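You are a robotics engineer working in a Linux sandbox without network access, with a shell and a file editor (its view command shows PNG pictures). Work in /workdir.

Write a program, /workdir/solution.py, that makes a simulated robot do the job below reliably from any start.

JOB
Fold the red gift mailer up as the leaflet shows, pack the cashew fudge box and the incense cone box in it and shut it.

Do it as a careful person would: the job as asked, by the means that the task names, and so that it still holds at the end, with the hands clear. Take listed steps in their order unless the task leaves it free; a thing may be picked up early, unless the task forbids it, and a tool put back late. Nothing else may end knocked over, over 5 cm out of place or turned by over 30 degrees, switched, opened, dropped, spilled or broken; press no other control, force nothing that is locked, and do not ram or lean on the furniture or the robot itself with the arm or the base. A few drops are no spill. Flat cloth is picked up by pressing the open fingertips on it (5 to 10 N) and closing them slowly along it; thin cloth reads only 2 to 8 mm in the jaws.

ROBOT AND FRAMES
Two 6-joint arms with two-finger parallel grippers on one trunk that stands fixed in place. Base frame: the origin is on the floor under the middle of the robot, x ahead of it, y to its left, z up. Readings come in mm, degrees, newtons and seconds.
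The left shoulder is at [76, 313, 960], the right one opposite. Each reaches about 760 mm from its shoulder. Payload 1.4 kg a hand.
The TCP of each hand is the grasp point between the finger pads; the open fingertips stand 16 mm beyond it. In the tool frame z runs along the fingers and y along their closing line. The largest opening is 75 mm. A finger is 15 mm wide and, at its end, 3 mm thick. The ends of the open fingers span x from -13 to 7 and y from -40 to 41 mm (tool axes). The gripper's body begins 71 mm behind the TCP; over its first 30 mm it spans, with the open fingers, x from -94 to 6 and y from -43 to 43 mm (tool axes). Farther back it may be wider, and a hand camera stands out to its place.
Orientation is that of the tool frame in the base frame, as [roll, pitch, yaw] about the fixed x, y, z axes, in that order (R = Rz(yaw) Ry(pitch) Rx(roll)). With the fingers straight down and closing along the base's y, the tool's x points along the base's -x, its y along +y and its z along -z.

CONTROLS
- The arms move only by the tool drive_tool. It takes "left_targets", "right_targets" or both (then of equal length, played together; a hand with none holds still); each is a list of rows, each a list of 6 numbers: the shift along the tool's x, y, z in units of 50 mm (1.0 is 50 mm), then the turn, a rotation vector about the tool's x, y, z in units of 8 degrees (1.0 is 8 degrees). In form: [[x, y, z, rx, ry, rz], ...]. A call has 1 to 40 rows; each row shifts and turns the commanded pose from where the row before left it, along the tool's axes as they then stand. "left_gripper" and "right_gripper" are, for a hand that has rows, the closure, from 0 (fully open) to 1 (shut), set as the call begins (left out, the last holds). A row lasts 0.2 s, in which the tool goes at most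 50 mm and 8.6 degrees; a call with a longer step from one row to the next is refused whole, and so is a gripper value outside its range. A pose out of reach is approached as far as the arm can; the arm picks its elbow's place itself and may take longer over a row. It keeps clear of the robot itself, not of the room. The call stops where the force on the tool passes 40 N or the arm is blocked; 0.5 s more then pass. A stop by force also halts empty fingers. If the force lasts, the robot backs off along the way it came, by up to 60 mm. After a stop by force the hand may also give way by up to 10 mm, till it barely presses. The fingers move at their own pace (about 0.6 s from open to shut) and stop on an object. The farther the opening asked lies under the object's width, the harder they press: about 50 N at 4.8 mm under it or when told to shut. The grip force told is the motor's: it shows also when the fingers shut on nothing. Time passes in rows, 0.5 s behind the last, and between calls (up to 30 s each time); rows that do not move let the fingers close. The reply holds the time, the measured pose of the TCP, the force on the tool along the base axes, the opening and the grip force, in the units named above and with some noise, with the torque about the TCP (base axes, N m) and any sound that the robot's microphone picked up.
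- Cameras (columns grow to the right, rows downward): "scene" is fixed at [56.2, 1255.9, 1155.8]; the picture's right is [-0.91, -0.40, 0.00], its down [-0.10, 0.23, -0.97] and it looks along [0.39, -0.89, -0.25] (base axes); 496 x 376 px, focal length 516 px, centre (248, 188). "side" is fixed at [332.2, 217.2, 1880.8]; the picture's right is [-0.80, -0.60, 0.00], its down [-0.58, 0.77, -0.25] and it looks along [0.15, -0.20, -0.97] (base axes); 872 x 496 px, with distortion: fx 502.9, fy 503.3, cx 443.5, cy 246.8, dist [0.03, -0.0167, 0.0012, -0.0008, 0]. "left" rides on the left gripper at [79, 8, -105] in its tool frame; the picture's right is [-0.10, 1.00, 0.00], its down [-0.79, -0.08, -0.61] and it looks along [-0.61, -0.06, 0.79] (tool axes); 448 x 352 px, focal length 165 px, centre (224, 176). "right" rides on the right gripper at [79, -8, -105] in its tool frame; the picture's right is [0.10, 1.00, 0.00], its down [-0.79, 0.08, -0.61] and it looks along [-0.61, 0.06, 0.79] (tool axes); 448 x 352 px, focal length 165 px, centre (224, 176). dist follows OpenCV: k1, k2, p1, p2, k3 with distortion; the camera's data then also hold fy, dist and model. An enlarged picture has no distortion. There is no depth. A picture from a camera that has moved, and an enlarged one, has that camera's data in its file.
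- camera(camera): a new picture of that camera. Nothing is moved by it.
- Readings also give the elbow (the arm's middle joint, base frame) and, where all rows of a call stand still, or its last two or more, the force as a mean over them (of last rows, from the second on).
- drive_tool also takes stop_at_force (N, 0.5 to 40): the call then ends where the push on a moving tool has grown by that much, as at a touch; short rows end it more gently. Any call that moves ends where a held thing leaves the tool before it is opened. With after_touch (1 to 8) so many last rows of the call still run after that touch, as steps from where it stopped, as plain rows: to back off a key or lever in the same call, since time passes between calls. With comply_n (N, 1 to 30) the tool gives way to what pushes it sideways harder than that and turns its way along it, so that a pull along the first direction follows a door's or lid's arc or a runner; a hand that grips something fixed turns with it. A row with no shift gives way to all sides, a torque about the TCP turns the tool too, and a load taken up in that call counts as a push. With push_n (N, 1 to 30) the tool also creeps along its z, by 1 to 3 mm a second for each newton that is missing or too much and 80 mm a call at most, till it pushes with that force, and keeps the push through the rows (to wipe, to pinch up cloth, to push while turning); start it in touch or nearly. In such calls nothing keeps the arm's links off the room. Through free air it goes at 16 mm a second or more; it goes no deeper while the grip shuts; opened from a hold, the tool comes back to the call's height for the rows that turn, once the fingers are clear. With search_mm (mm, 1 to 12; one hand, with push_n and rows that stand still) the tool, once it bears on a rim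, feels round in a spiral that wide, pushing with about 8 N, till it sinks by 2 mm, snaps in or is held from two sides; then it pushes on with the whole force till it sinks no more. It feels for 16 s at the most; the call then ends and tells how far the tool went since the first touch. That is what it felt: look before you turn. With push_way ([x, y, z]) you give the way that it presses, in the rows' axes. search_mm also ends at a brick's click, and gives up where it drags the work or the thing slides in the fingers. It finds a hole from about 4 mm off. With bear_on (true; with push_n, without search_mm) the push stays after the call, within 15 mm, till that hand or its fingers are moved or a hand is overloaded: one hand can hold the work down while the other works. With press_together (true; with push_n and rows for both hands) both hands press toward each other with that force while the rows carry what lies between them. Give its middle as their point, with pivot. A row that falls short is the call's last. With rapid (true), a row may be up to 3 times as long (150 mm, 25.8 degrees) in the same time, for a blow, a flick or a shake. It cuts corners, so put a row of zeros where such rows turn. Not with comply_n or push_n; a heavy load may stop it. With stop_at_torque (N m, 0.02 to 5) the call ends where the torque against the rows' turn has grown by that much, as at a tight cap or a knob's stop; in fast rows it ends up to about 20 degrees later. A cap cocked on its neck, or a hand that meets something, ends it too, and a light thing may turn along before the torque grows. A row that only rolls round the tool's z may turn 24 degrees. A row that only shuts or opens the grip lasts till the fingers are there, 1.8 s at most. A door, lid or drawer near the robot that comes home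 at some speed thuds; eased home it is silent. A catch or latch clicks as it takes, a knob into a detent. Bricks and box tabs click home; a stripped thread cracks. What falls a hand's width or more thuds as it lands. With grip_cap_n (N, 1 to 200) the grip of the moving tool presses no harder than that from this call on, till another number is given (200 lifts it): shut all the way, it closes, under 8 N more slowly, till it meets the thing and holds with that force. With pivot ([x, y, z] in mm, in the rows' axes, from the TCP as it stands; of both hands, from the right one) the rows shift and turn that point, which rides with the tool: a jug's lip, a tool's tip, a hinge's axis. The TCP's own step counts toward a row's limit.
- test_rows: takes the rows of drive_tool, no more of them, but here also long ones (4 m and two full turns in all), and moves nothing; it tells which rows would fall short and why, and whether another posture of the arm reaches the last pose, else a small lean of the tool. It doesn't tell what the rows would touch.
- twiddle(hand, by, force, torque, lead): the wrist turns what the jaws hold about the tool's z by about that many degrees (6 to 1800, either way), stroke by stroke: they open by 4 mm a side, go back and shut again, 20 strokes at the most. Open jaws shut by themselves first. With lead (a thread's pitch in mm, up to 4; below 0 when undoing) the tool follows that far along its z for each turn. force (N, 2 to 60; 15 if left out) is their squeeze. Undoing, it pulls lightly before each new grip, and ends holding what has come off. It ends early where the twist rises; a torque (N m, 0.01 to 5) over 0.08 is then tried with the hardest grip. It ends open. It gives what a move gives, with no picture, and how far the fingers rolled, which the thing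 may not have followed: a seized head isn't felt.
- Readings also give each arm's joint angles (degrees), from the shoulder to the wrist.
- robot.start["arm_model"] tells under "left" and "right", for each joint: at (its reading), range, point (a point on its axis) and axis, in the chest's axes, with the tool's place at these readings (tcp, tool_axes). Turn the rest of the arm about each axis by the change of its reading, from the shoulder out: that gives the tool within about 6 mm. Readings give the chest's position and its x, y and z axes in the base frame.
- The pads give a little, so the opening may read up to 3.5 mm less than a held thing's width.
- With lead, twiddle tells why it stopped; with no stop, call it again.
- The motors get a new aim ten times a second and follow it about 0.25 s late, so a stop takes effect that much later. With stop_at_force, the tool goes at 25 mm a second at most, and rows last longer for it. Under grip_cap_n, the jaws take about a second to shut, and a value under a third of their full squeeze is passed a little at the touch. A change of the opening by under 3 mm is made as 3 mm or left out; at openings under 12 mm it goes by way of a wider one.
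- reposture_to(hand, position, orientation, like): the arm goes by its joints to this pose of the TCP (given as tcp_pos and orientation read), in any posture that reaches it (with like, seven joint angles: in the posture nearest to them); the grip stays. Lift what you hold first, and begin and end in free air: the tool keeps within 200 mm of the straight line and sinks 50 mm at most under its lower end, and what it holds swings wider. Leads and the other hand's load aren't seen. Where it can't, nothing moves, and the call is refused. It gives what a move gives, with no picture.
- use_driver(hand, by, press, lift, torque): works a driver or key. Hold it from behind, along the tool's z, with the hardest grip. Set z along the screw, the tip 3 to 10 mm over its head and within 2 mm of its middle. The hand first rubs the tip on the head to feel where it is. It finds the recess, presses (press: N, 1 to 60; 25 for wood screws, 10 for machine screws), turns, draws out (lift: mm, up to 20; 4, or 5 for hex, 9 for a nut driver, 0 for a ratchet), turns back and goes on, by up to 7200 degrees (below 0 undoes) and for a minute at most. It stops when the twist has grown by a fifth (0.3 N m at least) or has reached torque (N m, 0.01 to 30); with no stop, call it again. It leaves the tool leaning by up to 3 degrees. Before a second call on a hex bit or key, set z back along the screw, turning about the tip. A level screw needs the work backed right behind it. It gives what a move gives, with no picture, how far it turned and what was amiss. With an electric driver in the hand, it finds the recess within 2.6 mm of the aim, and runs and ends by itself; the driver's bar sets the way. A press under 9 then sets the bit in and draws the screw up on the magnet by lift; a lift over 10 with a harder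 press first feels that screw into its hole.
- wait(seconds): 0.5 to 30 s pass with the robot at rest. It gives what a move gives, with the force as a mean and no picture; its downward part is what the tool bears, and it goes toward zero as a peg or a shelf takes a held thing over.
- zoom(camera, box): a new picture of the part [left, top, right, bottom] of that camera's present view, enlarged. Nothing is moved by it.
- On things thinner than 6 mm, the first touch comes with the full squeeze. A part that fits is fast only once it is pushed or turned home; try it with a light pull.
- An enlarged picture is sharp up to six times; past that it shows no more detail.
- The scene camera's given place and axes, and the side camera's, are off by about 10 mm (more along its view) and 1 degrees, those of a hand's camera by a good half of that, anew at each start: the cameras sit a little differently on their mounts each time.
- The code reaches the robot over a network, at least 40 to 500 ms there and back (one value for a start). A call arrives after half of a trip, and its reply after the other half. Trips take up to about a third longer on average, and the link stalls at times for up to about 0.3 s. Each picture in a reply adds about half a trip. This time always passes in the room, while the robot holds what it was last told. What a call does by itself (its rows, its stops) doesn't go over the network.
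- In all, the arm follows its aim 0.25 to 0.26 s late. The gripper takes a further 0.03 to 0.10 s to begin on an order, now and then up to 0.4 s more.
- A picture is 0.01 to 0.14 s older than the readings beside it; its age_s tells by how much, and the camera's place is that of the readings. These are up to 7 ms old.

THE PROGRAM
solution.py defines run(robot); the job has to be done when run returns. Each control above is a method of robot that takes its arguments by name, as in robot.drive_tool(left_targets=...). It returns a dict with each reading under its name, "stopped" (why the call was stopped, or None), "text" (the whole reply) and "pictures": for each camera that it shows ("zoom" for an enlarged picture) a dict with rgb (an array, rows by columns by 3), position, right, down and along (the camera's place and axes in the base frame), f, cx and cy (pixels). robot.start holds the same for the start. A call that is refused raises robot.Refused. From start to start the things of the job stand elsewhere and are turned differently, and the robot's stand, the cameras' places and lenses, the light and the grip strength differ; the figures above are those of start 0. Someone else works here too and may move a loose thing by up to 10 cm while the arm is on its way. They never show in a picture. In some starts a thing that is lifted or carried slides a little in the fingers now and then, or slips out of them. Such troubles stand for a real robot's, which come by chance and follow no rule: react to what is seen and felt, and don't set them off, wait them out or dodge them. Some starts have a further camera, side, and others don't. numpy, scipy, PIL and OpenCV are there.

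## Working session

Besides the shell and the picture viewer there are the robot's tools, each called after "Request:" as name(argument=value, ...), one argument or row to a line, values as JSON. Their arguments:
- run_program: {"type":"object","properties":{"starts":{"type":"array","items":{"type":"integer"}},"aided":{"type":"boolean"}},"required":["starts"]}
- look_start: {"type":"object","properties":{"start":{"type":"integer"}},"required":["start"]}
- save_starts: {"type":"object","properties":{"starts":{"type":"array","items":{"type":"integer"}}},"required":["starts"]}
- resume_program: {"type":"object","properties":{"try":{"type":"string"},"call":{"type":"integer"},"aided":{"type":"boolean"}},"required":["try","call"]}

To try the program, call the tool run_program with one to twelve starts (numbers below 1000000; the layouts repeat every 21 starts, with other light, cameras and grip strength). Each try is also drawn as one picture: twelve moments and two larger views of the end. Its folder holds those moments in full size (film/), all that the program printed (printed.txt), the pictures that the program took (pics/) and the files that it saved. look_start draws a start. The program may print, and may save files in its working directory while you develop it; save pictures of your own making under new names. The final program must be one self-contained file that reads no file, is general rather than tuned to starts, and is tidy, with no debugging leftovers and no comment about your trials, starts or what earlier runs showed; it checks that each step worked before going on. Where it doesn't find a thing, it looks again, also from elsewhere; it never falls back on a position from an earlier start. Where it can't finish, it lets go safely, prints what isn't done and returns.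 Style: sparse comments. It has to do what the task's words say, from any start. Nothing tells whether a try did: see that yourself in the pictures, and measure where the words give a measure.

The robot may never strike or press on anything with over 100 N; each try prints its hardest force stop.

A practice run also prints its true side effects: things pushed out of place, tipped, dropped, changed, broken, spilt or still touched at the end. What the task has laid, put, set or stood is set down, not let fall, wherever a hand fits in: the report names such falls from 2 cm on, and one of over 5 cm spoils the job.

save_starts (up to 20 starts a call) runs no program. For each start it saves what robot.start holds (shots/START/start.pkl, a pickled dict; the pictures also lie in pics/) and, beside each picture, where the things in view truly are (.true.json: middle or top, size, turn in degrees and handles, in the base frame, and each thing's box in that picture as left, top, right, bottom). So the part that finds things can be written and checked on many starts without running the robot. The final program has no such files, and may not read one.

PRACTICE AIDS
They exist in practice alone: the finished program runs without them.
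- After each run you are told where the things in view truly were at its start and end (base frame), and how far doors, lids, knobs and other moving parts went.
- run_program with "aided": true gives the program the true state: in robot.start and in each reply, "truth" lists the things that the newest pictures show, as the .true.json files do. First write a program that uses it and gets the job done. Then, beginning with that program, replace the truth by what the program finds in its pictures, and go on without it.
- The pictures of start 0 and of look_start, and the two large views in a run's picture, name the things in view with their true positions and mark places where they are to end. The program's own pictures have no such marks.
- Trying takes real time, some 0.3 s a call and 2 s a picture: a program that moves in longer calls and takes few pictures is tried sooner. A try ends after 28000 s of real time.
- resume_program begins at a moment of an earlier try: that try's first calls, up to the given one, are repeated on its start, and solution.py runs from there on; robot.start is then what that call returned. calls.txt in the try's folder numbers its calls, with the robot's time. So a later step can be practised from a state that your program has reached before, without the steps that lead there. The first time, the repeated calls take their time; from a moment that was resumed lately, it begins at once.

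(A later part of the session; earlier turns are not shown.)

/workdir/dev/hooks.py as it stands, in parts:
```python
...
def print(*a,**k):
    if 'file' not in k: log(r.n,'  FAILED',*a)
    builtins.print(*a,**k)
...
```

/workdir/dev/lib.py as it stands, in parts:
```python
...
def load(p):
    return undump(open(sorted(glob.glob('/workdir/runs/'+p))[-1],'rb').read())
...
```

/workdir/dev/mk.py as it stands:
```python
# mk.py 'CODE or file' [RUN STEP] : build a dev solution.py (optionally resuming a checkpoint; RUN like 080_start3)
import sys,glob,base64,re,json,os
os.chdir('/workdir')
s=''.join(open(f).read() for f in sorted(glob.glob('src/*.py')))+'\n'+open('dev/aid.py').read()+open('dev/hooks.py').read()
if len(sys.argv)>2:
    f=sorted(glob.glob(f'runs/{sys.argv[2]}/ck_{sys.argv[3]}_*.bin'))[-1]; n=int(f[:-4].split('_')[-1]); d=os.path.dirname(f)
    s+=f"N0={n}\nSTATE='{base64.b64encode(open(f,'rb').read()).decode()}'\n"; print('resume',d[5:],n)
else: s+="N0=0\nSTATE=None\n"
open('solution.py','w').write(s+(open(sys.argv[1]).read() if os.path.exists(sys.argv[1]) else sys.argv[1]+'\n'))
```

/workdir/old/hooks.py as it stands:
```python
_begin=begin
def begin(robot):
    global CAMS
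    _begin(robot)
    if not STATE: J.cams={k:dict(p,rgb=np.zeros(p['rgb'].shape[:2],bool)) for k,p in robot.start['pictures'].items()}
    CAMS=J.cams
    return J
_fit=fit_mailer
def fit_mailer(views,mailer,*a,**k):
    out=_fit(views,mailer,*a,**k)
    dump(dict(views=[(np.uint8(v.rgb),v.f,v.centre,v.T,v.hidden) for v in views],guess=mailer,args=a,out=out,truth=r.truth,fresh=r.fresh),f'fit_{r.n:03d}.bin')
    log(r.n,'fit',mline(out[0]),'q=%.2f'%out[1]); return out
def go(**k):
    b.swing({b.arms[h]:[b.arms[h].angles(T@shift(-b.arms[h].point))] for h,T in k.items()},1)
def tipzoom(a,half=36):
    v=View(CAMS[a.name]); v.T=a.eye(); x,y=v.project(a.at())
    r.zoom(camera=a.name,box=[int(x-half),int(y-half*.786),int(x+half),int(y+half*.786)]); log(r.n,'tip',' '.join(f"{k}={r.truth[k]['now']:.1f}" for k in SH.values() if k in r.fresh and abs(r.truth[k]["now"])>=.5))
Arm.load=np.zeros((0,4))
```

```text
truly, at the end (base frame, mm): red gift mailer middle [416.0, 192.0, 741.0], turned -80.0 degrees; cashew fudge box middle [448.0, 178.0, 752.0], turned -83.0 degrees; red gift mailer inside top [420.0, 192.0, 743.0], turned -80.0 degrees; incense cone box middle [388.0, 179.0, 751.0], turned -78.0 degrees; red gift mailer tuck flap middle [471.0, 201.0, 952.0], turned to -1.3 degrees (shut 90.0, open 0.0); red gift mailer left lid wing middle [454.0, 315.0, 865.0], turned to 1.5 degrees (shut 90.0, open 0.0); red gift mailer left wall top middle [399.0, 291.0, 805.0], turned to 89.8 degrees (shut 90.0, open 0.0); red gift mailer left front ear middle [366.0, 285.0, 772.0], turned to 89.5 degrees (shut 90.0, open 0.0); red gift mailer lid middle [473.0, 201.0, 864.0], turned to 1.4 degrees (shut 90.0, open 0.0); red gift mailer left outer wall middle [399.0, 294.0,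 773.0], turned to 89.6 degrees (shut 90.0, open 0.0); red gift mailer left inner wall middle [400.0, 287.0, 774.0], turned to 89.5 degrees (shut 90.0, open 0.0); red gift mailer front wall middle [355.0, 182.0, 773.0], turned to 90.4 degrees (shut 90.0, open 0.0); red gift mailer left back ear middle [432.0, 296.0, 771.0], turned to 89.6 degrees (shut 90.0, open 0.0); red gift mailer back wall middle [476.0, 202.0, 773.0], turned to 90.7 degrees (shut 90.0, open 0.0); red gift mailer right wall top middle [432.0, 93.0, 805.0], turned to 89.4 degrees (shut 90.0, open 0.0); red gift mailer right lid wing middle [492.0, 88.0, 865.0], turned to 0.0 degrees (shut 90.0, open 0.0)
truly, parts that move: red gift mailer right outer wall turns from 90 (shut) to 0 (open) degrees: 0 at the start, 0 to 90.4 on the way, 89.6 at the end; red gift mailer right wall top turns from 90 (shut) to 0 (open) degrees: 0 at the start, 0 to 98.1 on the way, 89.4 at the end; red gift mailer right back ear turns from 90 (shut) to 0 (open) degrees: 0 at the start, -61.5 to 153.1 on the way, 89.6 at the end; red gift mailer right inner wall turns from 90 (shut) to 0 (open) degrees: 0 at the start, 0 to 110.7 on the way, 90 at the end; red gift mailer right front ear turns from 90 (shut) to 0 (open) degrees: -0 at the start, -32 to 166.2 on the way, 89.5 at the end; red gift mailer back wall turns from 90 (shut) to 0 (open) degrees: -0 at the start, -0 to 155.6 on the way, 90.7 at the end; red gift mailer front wall turns from 90 (shut) to 0 (open) degrees: 0 at the start, 0 to 150.4 on the way, 90.4 at the end; red gift mailer right lid wing turns from 90 (shut) to 0 (open) degrees: 0 at the start, 0 to 0 on the way, 0 at the end
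fold the left wing: the mailer does not look as expected
fold the left wing: the mailer does not look as expected
fold the left wing: the mailer does not look as expected
fold the left wing: the mailer does not look as expected
fold the left wing: the mailer does not look as expected
Not done: fold the left wing, fold the right wing, fold the tuck flap, shut the lid

start 851: the program ran to its end; ended at 1275 s after 600 calls; force stops 0; side effects: none; picture: runs/100_start851/film.png
truly, at the start (base frame, mm): red gift mailer middle [390.0, 39.0, 741.0], turned -13.0 degrees; cashew fudge box middle [333.0, -386.0, 753.0], turned -77.0 degrees; red gift mailer inside top [391.0, 43.0, 743.0], turned -13.0 degrees; incense cone box middle [423.0, -362.0, 752.0], turned -72.0 degrees; red gift mailer left outer wall middle [259.0, 70.0, 741.0], turned to -0.0 degrees (shut 90.0, open 0.0); red gift mailer left front ear middle [245.0, -21.0, 741.0], turned to -0.0 degrees (shut 90.0, open 0.0); red gift mailer left wall top middle [225.0, 78.0, 741.0], turned to -0.0 degrees (shut 90.0, open 0.0); red gift mailer left inner wall middle [192.0, 86.0, 741.0], turned to -0.0 degrees (shut 90.0, open 0.0); red gift mailer left back ear middle [287.0, 158.0, 741.0], turned to 0.0 degrees (shut 90.0, open 0.0); red gift mailer front wall middle [369.0, -51.0, 741.0], turned to 0.0 degrees (shut 90.0, open 0.0); gold gift tray middle [377.0, -374.0, 746.0], turned -75.0 degrees; red gift mailer back wall middle [412.0, 130.0, 741.0], turned to -0.0 degrees (shut 90.0, open 0.0); red gift mailer left lid wing middle [321.0, 246.0, 741.0], turned to 0.0 degrees (shut 90.0, open 0.0); red gift mailer lid middle [433.0, 219.0, 741.0], turned to 0.0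 degrees (shut 90.0, open 0.0); red gift mailer right front ear middle [493.0, -79.0, 741.0], turned to -0.0 degrees (shut 90.0, open 0.0); red gift mailer right outer wall middle [522.0, 8.0, 741.0], turned to 0.0 degrees (shut 90.0, open 0.0)
truly, at the end (base frame, mm): red gift mailer middle [426.0, 202.0, 741.0], turned -10.0 degrees; cashew fudge box middle [443.0, 232.0, 752.0], turned 170.0 degrees; red gift mailer inside top [426.0, 206.0, 743.0], turned -10.0 degrees; incense cone box middle [438.0, 172.0, 751.0], turned 171.0 degrees; red gift mailer left wall top middle [327.0, 219.0, 805.0], turned to 89.6 degrees (shut 90.0, open 0.0); red gift mailer left back ear middle [332.0, 251.0, 771.0], turned to 89.6 degrees (shut 90.0, open 0.0); red gift mailer left lid wing middle [337.0, 217.0, 779.0], turned to 96.2 degrees (shut 90.0, open 0.0); red gift mailer left outer wall middle [324.0, 219.0, 773.0], turned to 89.6 degrees (shut 90.0, open 0.0); red gift mailer left inner wall middle [331.0, 218.0, 774.0], turned to 89.8 degrees (shut 90.0, open 0.0); red gift mailer left front ear middle [321.0, 185.0, 772.0], turned to 89.5 degrees (shut 90.0, open 0.0); red gift mailer lid middle [426.0, 202.0, 802.0], turned to 91.0 degrees (shut 90.0, open 0.0); red gift mailer back wall middle [436.0, 262.0, 773.0], turned to 91.2 degrees (shut 90.0, open 0.0); gold gift tray middle [377.0, -374.0, 746.0], turned -75.0 degrees; red gift mailer tuck flap middle [416.0, 144.0, 772.0], turned to 88.6 degrees (shut 90.0, open 0.0); red gift mailer front wall middle [415.0, 141.0, 773.0], turned to 89.2 degrees (shut 90.0, open 0.0); red gift mailer right wall top middle [524.0, 185.0, 805.0], turned to 89.5 degrees (shut 90.0, open 0.0)
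truly, parts that move: red gift mailer left outer wall turns from 90 (shut) to 0 (open) degrees: -0 at the start, -0 to 90.4 on the way, 89.6 at the end; red gift mailer left front ear turns from 90 (shut) to 0 (open) degrees: -0 at the start, -36.6 to 166.2 on the way, 89.5 at the end; red gift mailer left wall top turns from 90 (shut) to 0 (open) degrees: -0 at the start, -0 to 99.6 on the way, 89.6 at the end; red gift mailer left inner wall turns from 90 (shut) to 0 (open) degrees: -0 at the start, -0 to 109.3 on the way, 89.8 at the end; red gift mailer left back ear turns from 90 (shut) to 0 (open) degrees: 0 at the start, -73.2 to 158.1 on the way, 89.6 at the end; red gift mailer front wall turns from 90 (shut) to 0 (open) degrees: 0 at the start, 0 to 151.5 on the way, 89.2 at the end; red gift mailer back wall turns from 90 (shut) to 0 (open) degrees: -0 at the start, -0 to 162.2 on the way, 91.2 at the end; red gift mailer left lid wing turns from 90 (shut) to 0 (open) degrees: 0 at the start, -0.2 to 172 on the way, 96.2 at the end

start 854: the program ran to its end; ended at 1164 s after 648 calls; force stops 0; side effects: none; picture: runs/100_start854/film.png
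truly, at the start (base frame, mm): red gift mailer middle [395.0, 202.0, 741.0], turned 0.0 degrees; cashew fudge box middle [389.0, -84.0, 753.0], turned 72.0 degrees; red gift mailer inside top [395.0, 206.0, 743.0], turned 0.0 degrees; incense cone box middle [300.0, -59.0, 752.0], turned 77.0 degrees; red gift mailer left back ear middle [268.0, 294.0, 741.0], turned to 0.0 degrees (shut 90.0, open 0.0); red gift mailer left outer wall middle [260.0, 203.0, 741.0], turned to -0.0 degrees (shut 90.0, open 0.0); red gift mailer left wall top middle [225.0, 203.0, 741.0], turned to -0.0 degrees (shut 90.0, open 0.0); red gift mailer back wall middle [395.0, 295.0, 741.0], turned to -0.0 degrees (shut 90.0, open 0.0); red gift mailer left inner wall middle [191.0, 203.0, 741.0], turned to -0.0 degrees (shut 90.0, open 0.0); red gift mailer left lid wing middle [280.0, 388.0, 741.0], turned to 0.0 degrees (shut 90.0, open 0.0); red gift mailer left front ear middle [267.0, 111.0, 741.0], turned to -0.0 degrees (shut 90.0, open 0.0); red gift mailer lid middle [396.0, 387.0, 741.0], turned to 0.0 degrees (shut 90.0, open 0.0); red gift mailer front wall middle [395.0, 109.0, 741.0], turned to 0.0 degrees (shut 90.0, open 0.0); red gift mailer right back ear middle [523.0, 293.0, 741.0], turned to 0.0 degrees (shut 90.0, open 0.0); red gift mailer right outer wall middle [530.0, 202.0, 741.0], turned to 0.0 degrees (shut 90.0, open 0.0); red gift mailer tuck flap middle [396.0, 474.0, 741.0], turned to -0.0 degrees (shut 90.0, open 0.0)
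truly, at the end (base frame, mm): red gift mailer middle [436.0, 199.0, 741.0], turned -11.0 degrees; cashew fudge box middle [446.0, 226.0, 752.0], turned 170.0 degrees; red gift mailer inside top [437.0, 203.0, 743.0], turned -11.0 degrees; incense cone box middle [446.0, 168.0, 751.0], turned 172.0 degrees; red gift mailer left wall top middle [338.0, 218.0, 805.0], turned to 89.8 degrees (shut 90.0, open 0.0); red gift mailer left back ear middle [344.0, 251.0, 771.0], turned to 89.6 degrees (shut 90.0, open 0.0); red gift mailer left lid wing middle [348.0, 216.0, 779.0], turned to 94.9 degrees (shut 90.0, open 0.0); red gift mailer left outer wall middle [335.0, 219.0, 773.0], turned to 89.6 degrees (shut 90.0, open 0.0); red gift mailer left inner wall middle [342.0, 217.0, 774.0], turned to 89.5 degrees (shut 90.0, open 0.0); red gift mailer left front ear middle [331.0, 184.0, 772.0], turned to 89.5 degrees (shut 90.0, open 0.0); red gift mailer lid middle [436.0, 199.0, 802.0], turned to 91.0 degrees (shut 90.0, open 0.0); red gift mailer back wall middle [448.0, 259.0, 773.0], turned to 91.2 degrees (shut 90.0, open 0.0); red gift mailer tuck flap middle [425.0, 141.0, 772.0], turned to 88.6 degrees (shut 90.0, open 0.0); red gift mailer front wall middle [424.0, 138.0, 773.0], turned to 89.2 degrees (shut 90.0, open 0.0); gold gift tray middle [346.0, -72.0, 746.0], turned 74.0 degrees; red gift mailer right wall top middle [535.0, 180.0, 805.0], turned to 89.7 degrees (shut 90.0, open 0.0)
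truly, parts that move: red gift mailer left back ear turns from 90 (shut) to 0 (open) degrees: 0 at the start, -72.4 to 156.3 on the way, 89.6 at the end; red gift mailer left outer wall turns from 90 (shut) to 0 (open) degrees: -0 at the start, -0 to 90.4 on the way, 89.6 at the end; red gift mailer left wall top turns from 90 (shut) to 0 (open) degrees: -0 at the start, -0 to 99.7 on the way, 89.8 at the end; red gift mailer back wall turns from 90 (shut) to 0 (open) degrees: -0 at the start, -0 to 162.2 on the way, 91.2 at the end; red gift mailer left inner wall turns from 90 (shut) to 0 (open) degrees: -0 at the start, -0 to 107.2 on the way, 89.5 at the end; red gift mailer left lid wing turns from 90 (shut) to 0 (open) degrees: 0 at the start, 0 to 172 on the way, 94.9 at the end; red gift mailer left front ear turns from 90 (shut) to 0 (open) degrees: -0 at the start, -29.9 to 164.3 on the way, 89.5 at the end; red gift mailer lid turns from 90 (shut) to 0 (open) degrees: 0 at the start, -6.5 to 91 on the way, 91 at the end

start 855: the program ran to its end; ended at 1230 s after 665 calls; force stops 0; side effects: none; picture: runs/100_start855/film.png
truly, at the start (base frame, mm): red gift mailer middle [409.0, 59.0, 741.0], turned -99.0 degrees; cashew fudge box middle [378.0, -343.0, 753.0], turned -124.0 degrees; red gift mailer inside top [413.0, 58.0, 743.0], turned -99.0 degrees; incense cone box middle [456.0, -393.0, 752.0], turned -119.0 degrees; gold gift tray middle [416.0, -367.0, 746.0], turned -122.0 degrees; red gift mailer right inner wall middle [378.0, -143.0, 741.0], turned to 0.0 degrees (shut 90.0, open 0.0); red gift mailer right wall top middle [383.0, -109.0, 741.0], turned to 0.0 degrees (shut 90.0, open 0.0); red gift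 mailer left inner wall middle [439.0, 261.0, 741.0], turned to 0.0 degrees (shut 90.0, open 0.0); red gift mailer right outer wall middle [388.0, -74.0, 741.0], turned to 0.0 degrees (shut 90.0, open 0.0); red gift mailer left wall top middle [434.0, 227.0, 741.0], turned to 0.0 degrees (shut 90.0, open 0.0); red gift mailer right back ear middle [480.0, -81.0, 741.0], turned to 0.0 degrees (shut 90.0, open 0.0); red gift mailer right front ear middle [299.0, -53.0, 741.0], turned to -0.0 degrees (shut 90.0, open 0.0); red gift mailer left front ear middle [337.0, 199.0, 741.0], turned to -0.0 degrees (shut 90.0, open 0.0); red gift mailer left outer wall middle [429.0, 192.0, 741.0], turned to 0.0 degrees (shut 90.0, open 0.0); red gift mailer right lid wing middle [575.0, -83.0, 741.0], turned to 0.0 degrees (shut 90.0, open 0.0); red gift mailer left back ear middle [519.0, 171.0, 741.0], turned to 0.0 degrees (shut 90.0, open 0.0)
truly, at the end (base frame, mm): red gift mailer middle [431.0, 212.0, 741.0], turned -9.0 degrees; cashew fudge box middle [444.0, 241.0, 752.0], turned -7.0 degrees; red gift mailer inside top [432.0, 216.0, 743.0], turned -9.0 degrees; incense cone box middle [437.0, 183.0, 751.0], turned -8.0 degrees; red gift mailer left wall top middle [332.0, 227.0, 805.0], turned to 90.0 degrees (shut 90.0, open 0.0); red gift mailer left back ear middle [337.0, 260.0, 771.0], turned to 89.6 degrees (shut 90.0, open 0.0); red gift mailer left lid wing middle [342.0, 226.0, 779.0], turned to 94.3 degrees (shut 90.0, open 0.0); red gift mailer left outer wall middle [329.0, 228.0, 773.0], turned to 89.6 degrees (shut 90.0, open 0.0); red gift mailer left inner wall middle [336.0, 227.0, 773.0], turned to 89.3 degrees (shut 90.0, open 0.0); red gift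 mailer left front ear middle [327.0, 193.0, 772.0], turned to 89.5 degrees (shut 90.0, open 0.0); red gift mailer lid middle [431.0, 212.0, 802.0], turned to 91.0 degrees (shut 90.0, open 0.0); red gift mailer back wall middle [440.0, 272.0, 773.0], turned to 91.2 degrees (shut 90.0, open 0.0); gold gift tray middle [416.0, -367.0, 746.0], turned -122.0 degrees; red gift mailer tuck flap middle [422.0, 153.0, 772.0], turned to 88.6 degrees (shut 90.0, open 0.0); red gift mailer front wall middle [421.0, 151.0, 773.0], turned to 89.2 degrees (shut 90.0, open 0.0); red gift mailer right wall top middle [530.0, 196.0, 804.0], turned to 90.9 degrees (shut 90.0, open 0.0)
truly, parts that move: red gift mailer right inner wall turns from 90 (shut) to 0 (open) degrees: 0 at the start, 0 to 110.2 on the way, 88.4 at the end; red gift mailer right wall top turns from 90 (shut) to 0 (open) degrees: 0 at the start, 0 to 99.2 on the way, 90.9 at the end; red gift mailer left inner wall turns from 90 (shut) to 0 (open) degrees: 0 at the start, 0 to 108.2 on the way, 89.3 at the end; red gift mailer right outer wall turns from 90 (shut) to 0 (open) degrees: 0 at the start, 0 to 90.4 on the way, 89.6 at the end; red gift mailer left wall top turns from 90 (shut) to 0 (open) degrees: 0 at the start, -0.1 to 99.3 on the way, 90 at the end; red gift mailer right back ear turns from 90 (shut) to 0 (open) degrees: 0 at the start, -63.7 to 151.2 on the way, 89.6 at the end; red gift mailer right front ear turns from 90 (shut) to 0 (open) degrees: -0 at the start, -26 to 162.9 on the way, 89.5 at the end; red gift mailer left front ear turns from 90 (shut) to 0 (open) degrees: -0 at the start, -26 to 169 on the way, 89.5 at the end

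start 856: the program ran to its end; ended at 1267 s after 622 calls; force stops 0; side effects: none; picture: runs/100_start856/film.png
truly, at the start (base frame, mm): red gift mailer middle [459.0, 224.0, 741.0], turned -81.0 degrees; cashew fudge box middle [342.0, -142.0, 753.0], turned -123.0 degrees; red gift mailer inside top [463.0, 225.0, 743.0], turned -81.0 degrees; incense cone box middle [421.0, -190.0, 752.0], turned -118.0 degrees; red gift mailer front wall middle [368.0, 210.0, 741.0], turned to 0.0 degrees (shut 90.0, open 0.0); red gift mailer left front ear middle [349.0, 336.0, 741.0], turned to -0.0 degrees (shut 90.0, open 0.0); red gift mailer left outer wall middle [439.0, 358.0, 741.0], turned to 0.0 degrees (shut 90.0, open 0.0); red gift mailer left wall top middle [433.0, 392.0, 741.0], turned to 0.0 degrees (shut 90.0, open 0.0); red gift mailer left inner wall middle [428.0, 426.0, 741.0], turned to 0.0 degrees (shut 90.0, open 0.0); red gift mailer right front ear middle [388.0, 84.0, 741.0], turned to -0.0 degrees (shut 90.0, open 0.0); red gift mailer back wall middle [552.0, 239.0, 741.0], turned to -0.0 degrees (shut 90.0, open 0.0); red gift mailer left back ear middle [530.0, 364.0, 741.0], turned to 0.0 degrees (shut 90.0, open 0.0); red gift mailer right outer wall middle [480.0, 91.0, 741.0], turned to 0.0 degrees (shut 90.0, open 0.0); red gift mailer right wall top middle [486.0, 56.0, 741.0], turned to 0.0 degrees (shut 90.0, open 0.0); red gift mailer right back ear middle [570.0, 113.0, 741.0], turned to 0.0 degrees (shut 90.0, open 0.0); red gift mailer right inner wall middle [491.0, 23.0, 741.0], turned to 0.0 degrees (shut 90.0, open 0.0)
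truly, at the end (base frame, mm): red gift mailer middle [438.0, 195.0, 741.0], turned -10.0 degrees; cashew fudge box middle [455.0, 225.0, 752.0], turned -10.0 degrees; red gift mailer inside top [439.0, 199.0, 743.0], turned -10.0 degrees; incense cone box middle [445.0, 166.0, 751.0], turned -8.0 degrees; red gift mailer left wall top middle [340.0, 213.0, 805.0], turned to 89.8 degrees (shut 90.0, open 0.0); red gift mailer left back ear middle [346.0, 246.0, 771.0], turned to 89.6 degrees (shut 90.0, open 0.0); red gift mailer left lid wing middle [351.0, 212.0, 779.0], turned to 96.8 degrees (shut 90.0, open 0.0); red gift mailer left outer wall middle [337.0, 214.0, 773.0], turned to 89.6 degrees (shut 90.0, open 0.0); red gift mailer left inner wall middle [344.0, 213.0, 774.0], turned to 89.6 degrees (shut 90.0, open 0.0); red gift mailer left front ear middle [334.0, 180.0, 772.0], turned to 89.5 degrees (shut 90.0, open 0.0); red gift mailer lid middle [439.0, 195.0, 802.0], turned to 91.0 degrees (shut 90.0, open 0.0); red gift mailer back wall middle [450.0, 255.0, 773.0], turned to 91.2 degrees (shut 90.0, open 0.0); gold gift tray middle [383.0, -166.0, 746.0], turned -121.0 degrees; red gift mailer tuck flap middle [428.0, 137.0, 772.0], turned to 88.6 degrees (shut 90.0, open 0.0); red gift mailer front wall middle [427.0, 134.0, 773.0], turned to 89.2 degrees (shut 90.0, open 0.0); red gift mailer right wall top middle [537.0, 177.0, 804.0], turned to 90.7 degrees (shut 90.0, open 0.0)
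truly, parts that move: red gift mailer front wall turns from 90 (shut) to 0 (open) degrees: 0 at the start, 0 to 150.9 on the way, 89.2 at the end; red gift mailer left front ear turns from 90 (shut) to 0 (open) degrees: -0 at the start, -36.8 to 169.6 on the way, 89.5 at the end; red gift mailer left outer wall turns from 90 (shut) to 0 (open) degrees: 0 at the start, 0 to 90.4 on the way, 89.6 at the end; red gift mailer left wall top turns from 90 (shut) to 0 (open) degrees: 0 at the start, 0 to 99.5 on the way, 89.8 at the end; red gift mailer left inner wall turns from 90 (shut) to 0 (open) degrees: 0 at the start, 0 to 108.1 on the way, 89.6 at the end; red gift mailer right front ear turns from 90 (shut) to 0 (open) degrees: -0 at the start, -36.8 to 161.6 on the way, 89.5 at the end; red gift mailer back wall turns from 90 (shut) to 0 (open) degrees: -0 at the start, -0 to 161.8 on the way, 91.2 at the end; red gift mailer left back ear turns from 90 (shut) to 0 (open) degrees: 0 at the start, -70.8 to 162.9 on the way, 89.6 at the end

start 859: the program ran to its end; ended at 1170 s after 638 calls; force stops 0; side effects: none; picture: runs/100_start859/film.png
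truly, at the start (base frame, mm): red gift mailer middle [457.0, 232.0, 741.0], turned -95.0 degrees; cashew fudge box middle [426.0, -187.0, 753.0], turned 12.0 degrees; red gift mailer inside top [461.0, 232.0, 743.0], turned -95.0 degrees; incense cone box middle [404.0, -97.0, 752.0], turned 17.0 degrees; red gift mailer left front ear middle [377.0, 367.0, 741.0], turned to -0.0 degrees (shut 90.0, open 0.0); red gift mailer left inner wall middle [474.0, 436.0, 741.0], turned to 0.0 degrees (shut 90.0, open 0.0); red gift mailer left wall top middle [471.0, 401.0, 741.0], turned to 0.0 degrees (shut 90.0, open 0.0); red gift mailer left outer wall middle [469.0, 367.0, 741.0], turned to 0.0 degrees (shut 90.0, open 0.0); gold gift tray middle [415.0, -143.0, 746.0], turned 14.0 degrees; red gift mailer front wall middle [365.0, 240.0, 741.0], turned to 0.0 degrees (shut 90.0, open 0.0); red gift mailer left back ear middle [559.0, 351.0, 741.0], turned to 0.0 degrees (shut 90.0, open 0.0)
truly, at the end (base frame, mm): red gift mailer middle [412.0, 202.0, 741.0], turned -9.0 degrees; cashew fudge box middle [424.0, 228.0, 752.0], turned 171.0 degrees; red gift mailer inside top [412.0, 206.0, 743.0], turned -9.0 degrees; incense cone box middle [417.0, 173.0, 751.0], turned 173.0 degrees; red gift mailer left wall top middle [313.0, 218.0, 805.0], turned to 89.8 degrees (shut 90.0, open 0.0); red gift mailer left back ear middle [318.0, 251.0, 771.0], turned to 89.6 degrees (shut 90.0, open 0.0); red gift mailer left lid wing middle [323.0, 216.0, 779.0], turned to 95.7 degrees (shut 90.0, open 0.0); red gift mailer left outer wall middle [309.0, 218.0, 773.0], turned to 89.6 degrees (shut 90.0, open 0.0); red gift mailer left inner wall middle [317.0, 217.0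, 774.0], turned to 89.6 degrees (shut 90.0, open 0.0); red gift mailer left front ear middle [308.0, 183.0, 772.0], turned to 89.5 degrees (shut 90.0, open 0.0); red gift mailer lid middle [412.0, 202.0, 802.0], turned to 91.0 degrees (shut 90.0, open 0.0); red gift mailer back wall middle [421.0, 262.0, 773.0], turned to 91.2 degrees (shut 90.0, open 0.0); red gift mailer tuck flap middle [403.0, 144.0, 772.0], turned to 88.6 degrees (shut 90.0, open 0.0); red gift mailer front wall middle [402.0, 141.0, 773.0], turned to 89.2 degrees (shut 90.0, open 0.0); red gift mailer right wall top middle [511.0, 187.0, 805.0], turned to 89.9 degrees (shut 90.0, open 0.0); gold gift tray middle [415.0, -143.0, 746.0], turned 14.0 degrees
truly, parts that move: red gift mailer left front ear turns from 90 (shut) to 0 (open) degrees: -0 at the start, -44.9 to 170.1 on the way, 89.5 at the end; red gift mailer left inner wall turns from 90 (shut) to 0 (open) degrees: 0 at the start, 0 to 106.4 on the way, 89.6 at the end; red gift mailer left wall top turns from 90 (shut) to 0 (open) degrees: 0 at the start, 0 to 98.9 on the way, 89.8 at the end; red gift mailer left outer wall turns from 90 (shut) to 0 (open) degrees: 0 at the start, 0 to 90.4 on the way, 89.6 at the end; red gift mailer front wall turns from 90 (shut) to 0 (open) degrees: 0 at the start, 0 to 154 on the way, 89.2 at the end; red gift mailer left back ear turns from 90 (shut) to 0 (open) degrees: 0 at the start, -77.9 to 155 on the way, 89.6 at the end; red gift mailer right front ear turns from 90 (shut) to 0 (open) degrees: -0 at the start, -44.9 to 160.8 on the way, 89.5 at the end; red gift mailer right outer wall turns from 90 (shut) to 0 (open) degrees: 0 at the start, 0 to 90.4 on the way, 89.6 at the end

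start 860: the program ran to its end; ended at 1316 s after 618 calls; force stops 0; side effects: none; picture: runs/100_start860/film.png
truly, at the start (base frame, mm): red gift mailer middle [474.0, 186.0, 741.0], turned -21.0 degrees; cashew fudge box middle [513.0, -137.0, 753.0], turned 164.0 degrees; red gift mailer inside top [476.0, 190.0, 743.0], turned -21.0 degrees; incense cone box middle [491.0, -228.0, 752.0], turned 169.0 degrees; red gift mailer left outer wall middle [349.0, 236.0, 741.0], turned to 0.0 degrees (shut 90.0, open 0.0); red gift mailer left wall top middle [316.0, 248.0, 741.0], turned to 0.0 degrees (shut 90.0, open 0.0); red gift mailer left front ear middle [322.0, 148.0, 741.0], turned to -0.0 degrees (shut 90.0, open 0.0); red gift mailer left inner wall middle [284.0, 261.0, 741.0], turned to 0.0 degrees (shut 90.0, open 0.0); red gift mailer left back ear middle [389.0, 318.0, 741.0], turned to 0.0 degrees (shut 90.0, open 0.0); red gift mailer front wall middle [440.0, 100.0, 741.0], turned to 0.0 degrees (shut 90.0, open 0.0); red gift mailer back wall middle [508.0, 273.0, 741.0], turned to -0.0 degrees (shut 90.0, open 0.0); red gift mailer left lid wing middle [435.0, 401.0, 741.0], turned to 0.0 degrees (shut 90.0, open 0.0); red gift mailer lid middle [542.0, 358.0, 741.0], turned to 0.0 degrees (shut 90.0, open 0.0); red gift mailer right front ear middle [559.0, 54.0, 741.0], turned to -0.0 degrees (shut 90.0, open 0.0); red gift mailer right outer wall middle [600.0, 137.0, 741.0], turned to 0.0 degrees (shut 90.0, open 0.0); red gift mailer right back ear middle [626.0, 225.0, 741.0], turned to 0.0 degrees (shut 90.0, open 0.0)
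truly, at the end (base frame, mm): red gift mailer middle [420.0, 198.0, 741.0], turned -9.0 degrees; cashew fudge box middle [441.0, 219.0, 752.0], turned -10.0 degrees; red gift mailer inside top [421.0, 202.0, 743.0], turned -9.0 degrees; incense cone box middle [427.0, 167.0, 751.0], turned -7.0 degrees; red gift mailer left wall top middle [321.0, 214.0, 805.0], turned to 89.8 degrees (shut 90.0, open 0.0); red gift mailer left back ear middle [327.0, 247.0, 771.0], turned to 89.6 degrees (shut 90.0, open 0.0); red gift mailer left lid wing middle [332.0, 213.0, 779.0], turned to 96.1 degrees (shut 90.0, open 0.0); red gift mailer left outer wall middle [318.0, 215.0, 773.0], turned to 89.6 degrees (shut 90.0, open 0.0); red gift mailer left inner wall middle [325.0, 214.0, 774.0], turned to 89.6 degrees (shut 90.0, open 0.0); red gift mailer left front ear middle [316.0, 180.0, 772.0], turned to 89.5 degrees (shut 90.0, open 0.0); red gift mailer lid middle [420.0, 198.0, 802.0], turned to 91.0 degrees (shut 90.0, open 0.0); red gift mailer back wall middle [430.0, 258.0, 773.0], turned to 91.2 degrees (shut 90.0, open 0.0); red gift mailer tuck flap middle [411.0, 140.0, 772.0], turned to 88.6 degrees (shut 90.0, open 0.0); red gift mailer front wall middle [410.0, 137.0, 773.0], turned to 89.2 degrees (shut 90.0, open 0.0); red gift mailer right wall top middle [519.0, 182.0, 805.0], turned to 89.8 degrees (shut 90.0, open 0.0); red gift mailer right lid wing middle [508.0, 184.0, 779.0], turned to 97.6 degrees (shut 90.0, open 0.0)
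truly, parts that move: red gift mailer left outer wall turns from 90 (shut) to 0 (open) degrees: 0 at the start, 0 to 90.4 on the way, 89.6 at the end; red gift mailer left wall top turns from 90 (shut) to 0 (open) degrees: 0 at the start, 0 to 99.5 on the way, 89.8 at the end; red gift mailer left front ear turns from 90 (shut) to 0 (open) degrees: -0 at the start, -40.4 to 168.1 on the way, 89.5 at the end; red gift mailer left inner wall turns from 90 (shut) to 0 (open) degrees: 0 at the start, 0 to 107.4 on the way, 89.6 at the end; red gift mailer left back ear turns from 90 (shut) to 0 (open) degrees: 0 at the start, -76.4 to 154.1 on the way, 89.6 at the end; red gift mailer front wall turns from 90 (shut) to 0 (open) degrees: 0 at the start, 0 to 152.5 on the way, 89.2 at the end; red gift mailer back wall turns from 90 (shut) to 0 (open) degrees: -0 at the start, -0 to 162.8 on the way, 91.2 at the end; red gift mailer left lid wing turns from 90 (shut) to 0 (open) degrees: 0 at the start, -0.3 to 172 on the way, 96.1 at the end
```

```bash
cd /workdir; cp solution.py old/final_100.py; rm -rf old/src_100; cp -r src old/src_100; cat dev/pics.py; tail -150 runs/100_start849/calls.txt | cut -c1-70 | awk '{printf "%s | ", $0} NR%3==0{print ""}' | cut -c1-220
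```

```text
# pics.py OUT COLS W RUN:NAME... : contact sheet
import sys,cv2,numpy as np,glob
out,cols,W=sys.argv[1],int(sys.argv[2]),int(sys.argv[3]); ims=[]
for a in sys.argv[4:]:
    r,ns=a.split(':')
    for n in ns.split(','):
        f=glob.glob(f'/workdir/runs/{r[:3]}_start{r[3:]}/pics/{n}_*.png')[0]; im=cv2.imread(f); k=min(W/im.shape[1],W*.78/im.shape[0])
        o=np.zeros((int(W*.78)+1,W,3),np.uint8); im=cv2.resize(im,None,fx=k,fy=k,interpolation=cv2.INTER_AREA); o[:im.shape[0],:im.shape[1]]=im
        cv2.putText(o,r[3:]+':'+n,(3,14),0,.5,(0,255,255),1); ims.append(o)
ims+=[0*ims[0]]*(-len(ims)%cols); cv2.imwrite(out,np.vstack([np.hstack(ims[i:i+cols]) for i in range(0,len(ims),cols)]))
624 1104.5 s drive_tool | 625 1105.5 s drive_tool | 626 1106.6 s drive_tool | 
627 1107.6 s drive_tool | 628 1108.8 s drive_tool | 629 1110.0 s drive_tool | 
630 1112.7 s drive_tool | 631 1113.5 s drive_tool | 632 1114.6 s drive_tool | 
633 1115.6 s drive_tool | 634 1116.7 s drive_tool | 635 1117.7 s drive_tool | 
636 1118.8 s drive_tool | 637 1119.9 s drive_tool | 638 1121.2 s drive_tool | 
639 1122.3 s drive_tool | 640 1123.1 s drive_tool | 641 1124.2 s drive_tool | 
642 1125.2 s drive_tool | 643 1126.1 s drive_tool | 644 1127.0 s drive_tool | 
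645 1127.8 s drive_tool | 646 1128.8 s drive_tool | 647 1129.7 s drive_tool | 
648 1130.7 s drive_tool | 649 1131.8 s drive_tool | 650 1136.1 s drive_tool | 
651 1137.5 s drive_tool | 652 1137.7 s camera | 653 1137.9 s camera | 
654 1138.1 s zoom | 655 1138.3 s zoom | 656 1140.0 s drive_tool | 
657 1141.3 s drive_tool | 658 1143.1 s drive_tool | 659 1147.3 s drive_tool | 
660 1149.1 s drive_tool | 661 1151.0 s drive_tool | 662 1152.2 s drive_tool | 
663 1153.9 s drive_tool | 664 1158.1 s drive_tool | 665 1158.2 s camera | 
666 1158.4 s camera | 667 1158.6 s zoom | 668 1158.9 s zoom | 
669 1166.6 s drive_tool | 670 1166.7 s camera | 671 1166.9 s camera | 
672 1167.2 s zoom | 673 1167.4 s zoom | 674 1170.0 s drive_tool | 
675 1171.8 s drive_tool | 676 1173.7 s drive_tool | 677 1180.5 s drive_tool | 
678 1181.7 s drive_tool | 679 1183.2 s drive_tool | 680 1184.2 s drive_tool | 
681 1185.3 s drive_tool | 682 1186.3 s drive_tool | 683 1187.4 s drive_tool | 
684 1188.5 s drive_tool | 685 1189.9 s drive_tool | 686 1192.8 s drive_tool | 
687 1193.6 s drive_tool | 688 1194.9 s drive_tool | 689 1196.0 s drive_tool | 
690 1197.0 s drive_tool | 691 1198.1 s drive_tool | 692 1199.2 s drive_tool | 
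693 1200.3 s drive_tool | 694 1201.6 s drive_tool | 695 1202.7 s drive_tool | 
696 1203.5 s drive_tool | 697 1204.6 s drive_tool | 698 1205.6 s drive_tool | 
699 1206.5 s drive_tool | 700 1207.3 s drive_tool | 701 1208.2 s drive_tool | 
702 1209.3 s drive_tool | 703 1210.4 s drive_tool | 704 1211.5 s drive_tool | 
705 1216.0 s drive_tool | 706 1217.4 s drive_tool | 707 1217.5 s camera | 
708 1217.8 s camera | 709 1218.0 s zoom | 710 1218.2 s zoom | 
711 1220.2 s drive_tool | 712 1221.5 s drive_tool | 713 1223.3 s drive_tool | 
714 1227.5 s drive_tool | 715 1229.4 s drive_tool | 716 1231.3 s drive_tool | 
717 1232.5 s drive_tool | 718 1234.2 s drive_tool | 719 1238.5 s drive_tool | 
720 1238.7 s camera | 721 1238.9 s camera | 722 1239.1 s zoom | 
723 1239.3 s zoom | 724 1246.3 s drive_tool | 725 1246.4 s camera | 
726 1246.7 s camera | 727 1246.9 s zoom | 728 1247.1 s zoom | 
729 1249.7 s drive_tool | 730 1251.4 s drive_tool | 731 1253.2 s drive_tool | 
732 1259.0 s drive_tool | 733 1260.3 s drive_tool | 734 1261.9 s drive_tool | 
735 1262.9 s drive_tool | 736 1264.0 s drive_tool | 737 1265.1 s drive_tool | 
738 1266.1 s drive_tool | 739 1267.2 s drive_tool | 740 1268.6 s drive_tool | 
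741 1271.7 s drive_tool | 742 1272.5 s drive_tool | 743 1273.6 s drive_tool | 
744 1274.6 s drive_tool | 745 1275.7 s drive_tool | 746 1276.7 s drive_tool | 
747 1277.8 s drive_tool | 748 1278.9 s drive_tool | 749 1280.0 s drive_tool | 
750 1281.0 s drive_tool | 751 1282.1 s drive_tool | 752 1283.2 s drive_tool | 
753 1284.2 s drive_tool | 754 1285.3 s drive_tool | 755 1286.2 s drive_tool | 
756 1287.0 s drive_tool | 757 1288.0 s drive_tool | 758 1289.3 s drive_tool | 
759 1293.9 s drive_tool | 760 1295.4 s drive_tool | 761 1295.5 s camera | 
762 1295.8 s camera | 763 1296.2 s zoom | 764 1296.4 s zoom | 
765 1298.3 s drive_tool | 766 1299.7 s drive_tool | 767 1301.5 s drive_tool | 
768 1305.7 s drive_tool | 769 1307.6 s drive_tool | 770 1309.9 s drive_tool | 
771 1311.1 s drive_tool | 772 1312.8 s drive_tool | 773 1316.9 s drive_tool | 
```

View /workdir/runs/100_start849/film.png

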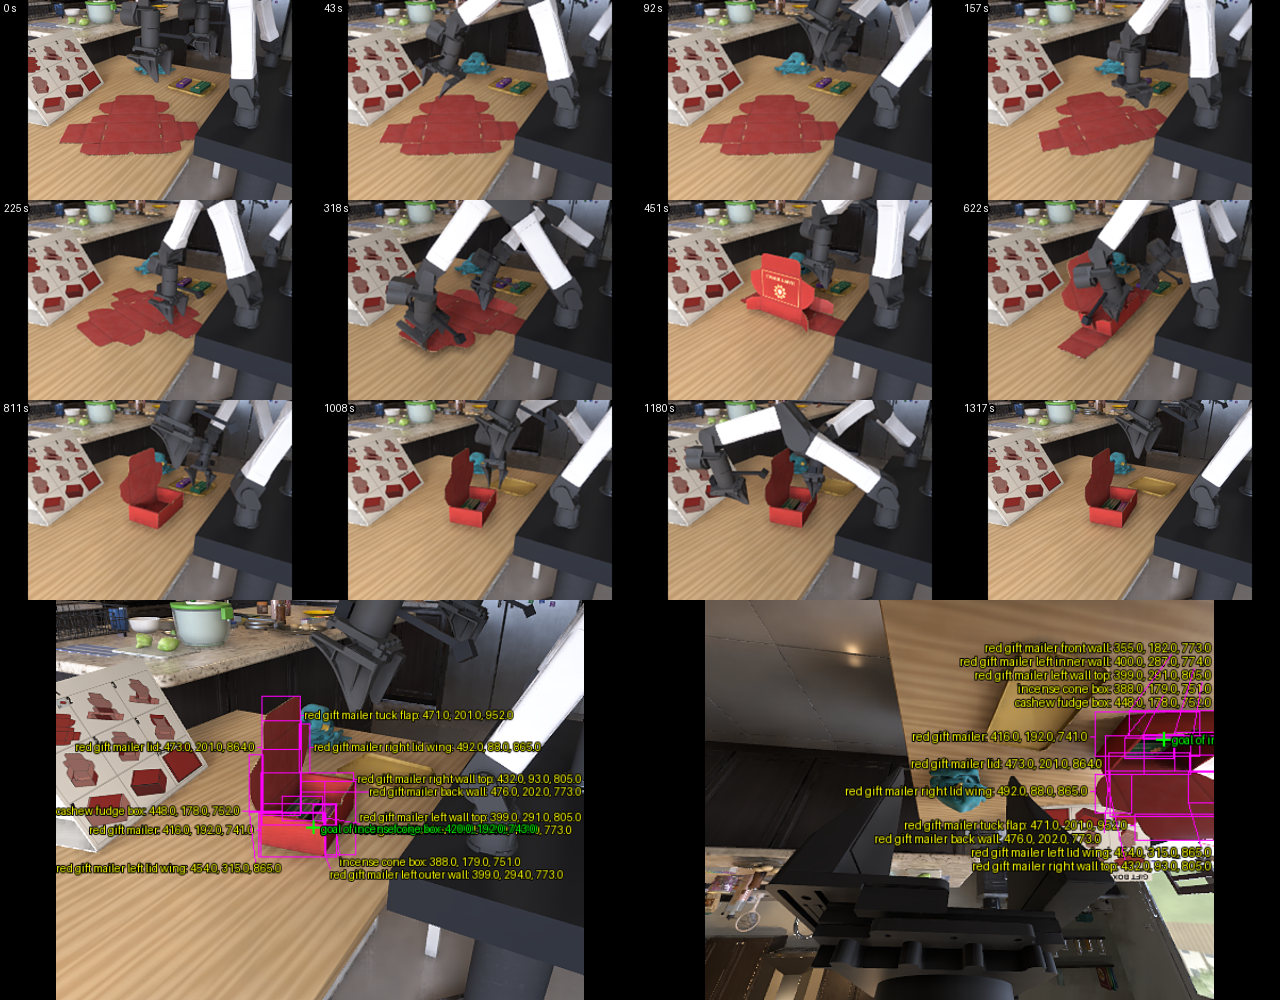

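```bash
cd /workdir && ls runs/100_start849/pics/*.png | xargs -n1 basename | awk -F_ '$1>440' | tr '\n' ' '; sed -n 480,560p runs/100_start849/calls.txt | awk '{printf "%s:%s ", $1,$2}'
```

```text
466_left.png 467_right.png 468_zoom.png 469_zoom.png 475_right.png 477_right.png 488_left.png 489_right.png 490_zoom.png 491_zoom.png 501_right.png 503_right.png 507_left.png 508_right.png 509_zoom.png 510_zoom.png 514_left.png 515_right.png 516_zoom.png 517_zoom.png 522_right.png 532_left.png 533_right.png 534_zoom.png 535_zoom.png 546_right.png 549_left.png 550_right.png 551_zoom.png 552_zoom.png 556_left.png 557_right.png 558_zoom.png 559_zoom.png 591_left.png 592_right.png 593_zoom.png 594_zoom.png 604_left.png 605_right.png 606_zoom.png 607_zoom.png 610_left.png 611_right.png 612_zoom.png 613_zoom.png 647_left.png 648_right.png 649_zoom.png 650_zoom.png 662_left.png 663_right.png 664_zoom.png 665_zoom.png 667_left.png 668_right.png 669_zoom.png 670_zoom.png 706_left.png 707_right.png 708_zoom.png 709_zoom.png 719_left.png 720_right.png 721_zoom.png 722_zoom.png 724_left.png 725_right.png 726_zoom.png 727_zoom.png 762_left.png 763_right.png 764_zoom.png 765_zoom.png 775_left.png 776_right.png 777_zoom.png 778_zoom.png 781_left.png 782_right.png 783_zoom.png 784_zoom.png 817_left.png 818_right.png 819_zoom.png 820_zoom.png 480:889.0 481:898.0 482:899.5 483:899.6 484:899.8 485:900.0 486:900.2 487:904.1 488:905.0 489:905.9 490:906.7 491:908.2 492:909.4 493:911.5 494:914.8 495:919.8 496:919.9 497:922.4 498:927.6 499:927.8 500:928.0 501:928.2 502:928.4 503:931.0 504:932.7 505:936.9 506:937.1 507:937.3 508:937.5 509:937.7 510:940.0 511:946.0 512:947.3 513:948.8 514:949.8 515:950.9 516:951.9 517:953.0 518:954.0 519:955.1 520:957.2 521:958.1 522:959.4 523:960.5 524:961.5 525:962.6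 526:963.6 527:964.8 528:965.8 529:966.7 530:967.5 531:968.4 532:969.4 533:970.5 534:971.5 535:972.6 536:973.7 537:974.7 538:978.4 539:979.8 540:980.0 541:980.2 542:980.4 543:980.6 544:982.5 545:983.8 546:985.4 547:989.6 548:991.4 549:993.7 550:995.0 551:996.6 552:1001.0 553:1001.1 554:1001.3 555:1001.6 556:1001.8 557:1008.1 558:1008.3 559:1008.5 560:1008.7 
```

```bash
cd /workdir && python3 dev/pics.py /tmp/m.png 4 340 100849:556,557,558,559,591,592,593,594,604,605,606,607
```

```text
(no output)
```

View /tmp/m.png

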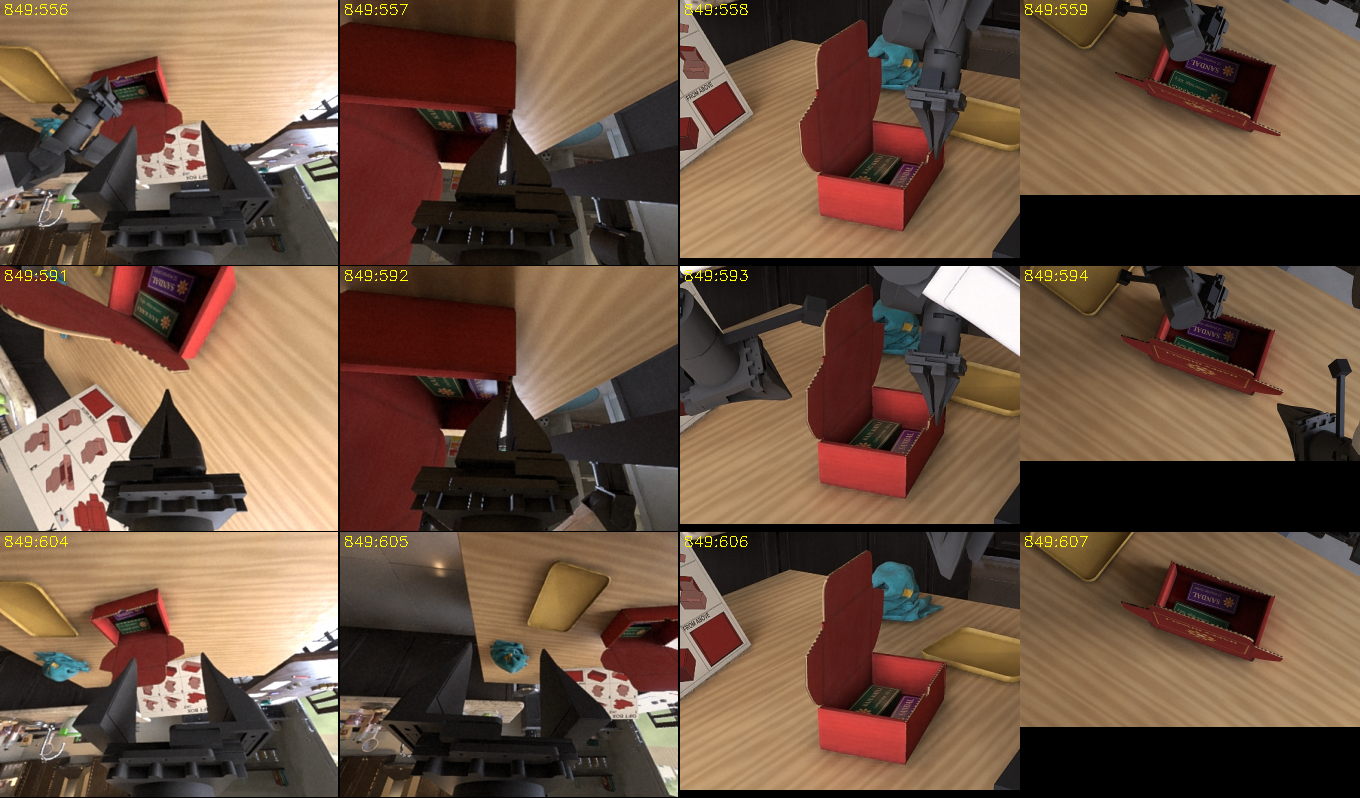

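```bash
cd /workdir && python3 - <<'EOF'
import pickle,numpy as np
O=pickle.load(open('/tmp/new.pk','rb'))
for s in range(2,20):
    T=[o[6][1]['lid'] for o in O if o[1]==s and o[6] and 'lid' in o[6][1] and o[6][1]['lid']<60]
    E=[o[4]['lid'] for o in O if o[1]==s and o[4]['lid']<60]
    K=[o[6][1]['tuck'] for o in O if o[1]==s and o[6] and 'tuck' in o[6][1]]
    B=[o[6][1]['B'] for o in O if o[1]==s and o[6] and 'B' in o[6][1]]
    q=lambda x:np.quantile(x,(0,.1,.5,.9,1)).round(1) if x else None
    print(s,'true',q(T),'est',q(E),'B',q(B))
EOF
python3 dev/mk.py 'TRIES=2;STOP=17'
```

```text
2 true [0.  0.  0.2 0.5 0.5] est [-0.4 -0.1  0.4  0.8  1.7] B [ 0. -0. -0.  0.  0.]
3 true [0.4 0.4 0.5 0.6 0.6] est [-0.8  0.   0.5  1.   2.8] B [ 0.  -0.  11.3 23.3 23.9]
4 true [0.2 0.3 0.5 0.6 1. ] est [-0.8 -0.3  0.7  1.7  2.9] B [22.6 22.7 58.6 95.7 98. ]
5 true [-1.3  0.1  0.4  0.5  1. ] est [-2.7 -0.8  0.2  1.3  2.2] B [87.2 91.2 94.  95.7 98. ]
6 true [-1.1  0.   0.3  0.5  0.6] est [-8.9 -1.6 -0.2  1.7  2.3] B [80.  80.5 90.4 93.8 94.3]
7 true None est [-9.9 -2.4 -1.   0.9  1.4] B [80.6 81.2 81.7 82.3 83.1]
8 true [-0.9  0.   0.2  0.4  0.5] est [-14.8  -3.   -1.3   0.5   1. ] B [80.6 81.4 82.6 85.4 86.7]
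9 true None est [-15.4  -3.7  -1.8  -0.6   1.8] B [82.4 82.9 84.2 86.  86.7]
10 true [-0.8  0.   0.2  0.4  0.5] est [-14.   -2.9  -1.3  -0.2   1.6] B [82.4 82.8 84.2 86.1 86.6]
11 true [-0.9 -0.5 -0.2  0.1  0.3] est [-15.3  -3.7  -1.3  -0.    2.2] B [81.2 82.1 88.  88.2 88.3]
12 true [-1.5 -1.  -0.3  0.   0.3] est [-15.3  -4.6  -2.3  -0.5   2.1] B [88.  88.1 88.2 88.4 88.4]
13 true None est [-12.3  -6.   -2.7  -0.5   1.7] B None
14 true [-1.5 -1.5 -1.5 -1.3  0.3] est [-14.9  -2.9  -2.4  -1.7  -0.7] B [89.3 89.3 89.3 89.4 89.4]
15 true [-1.5 -1.4 -1.1 -1.  -0.7] est [-3.4 -2.7 -2.2 -1.4 -0.7] B [89.3 89.3 89.4 89.5 89.5]
16 true [-1.4 -0.9 -0.8 -0.7 -0.6] est [-3.5 -2.8 -1.9 -1.  -0.4] B [89.1 89.2 89.6 89.6 89.7]
17 true [-1.5 -1.5 -1.3 -1.1 -1. ] est [-3.5 -3.1 -2.6 -2.  -1. ] B [89.1 89.1 89.3 89.4 89.4]
18 true [-1.1 -0.9 -0.9  0.9  1.6] est [-3.1 -2.5 -1.4  0.5  1.8] B [89.5 89.5 89.6 89.6 89.7]
19 true [-0.4  0.   0.6  1.4  1.6] est [-2.  -1.3  0.1  1.3  1.7] B [89.5 89.5 90.4 91.2 91.2]
```

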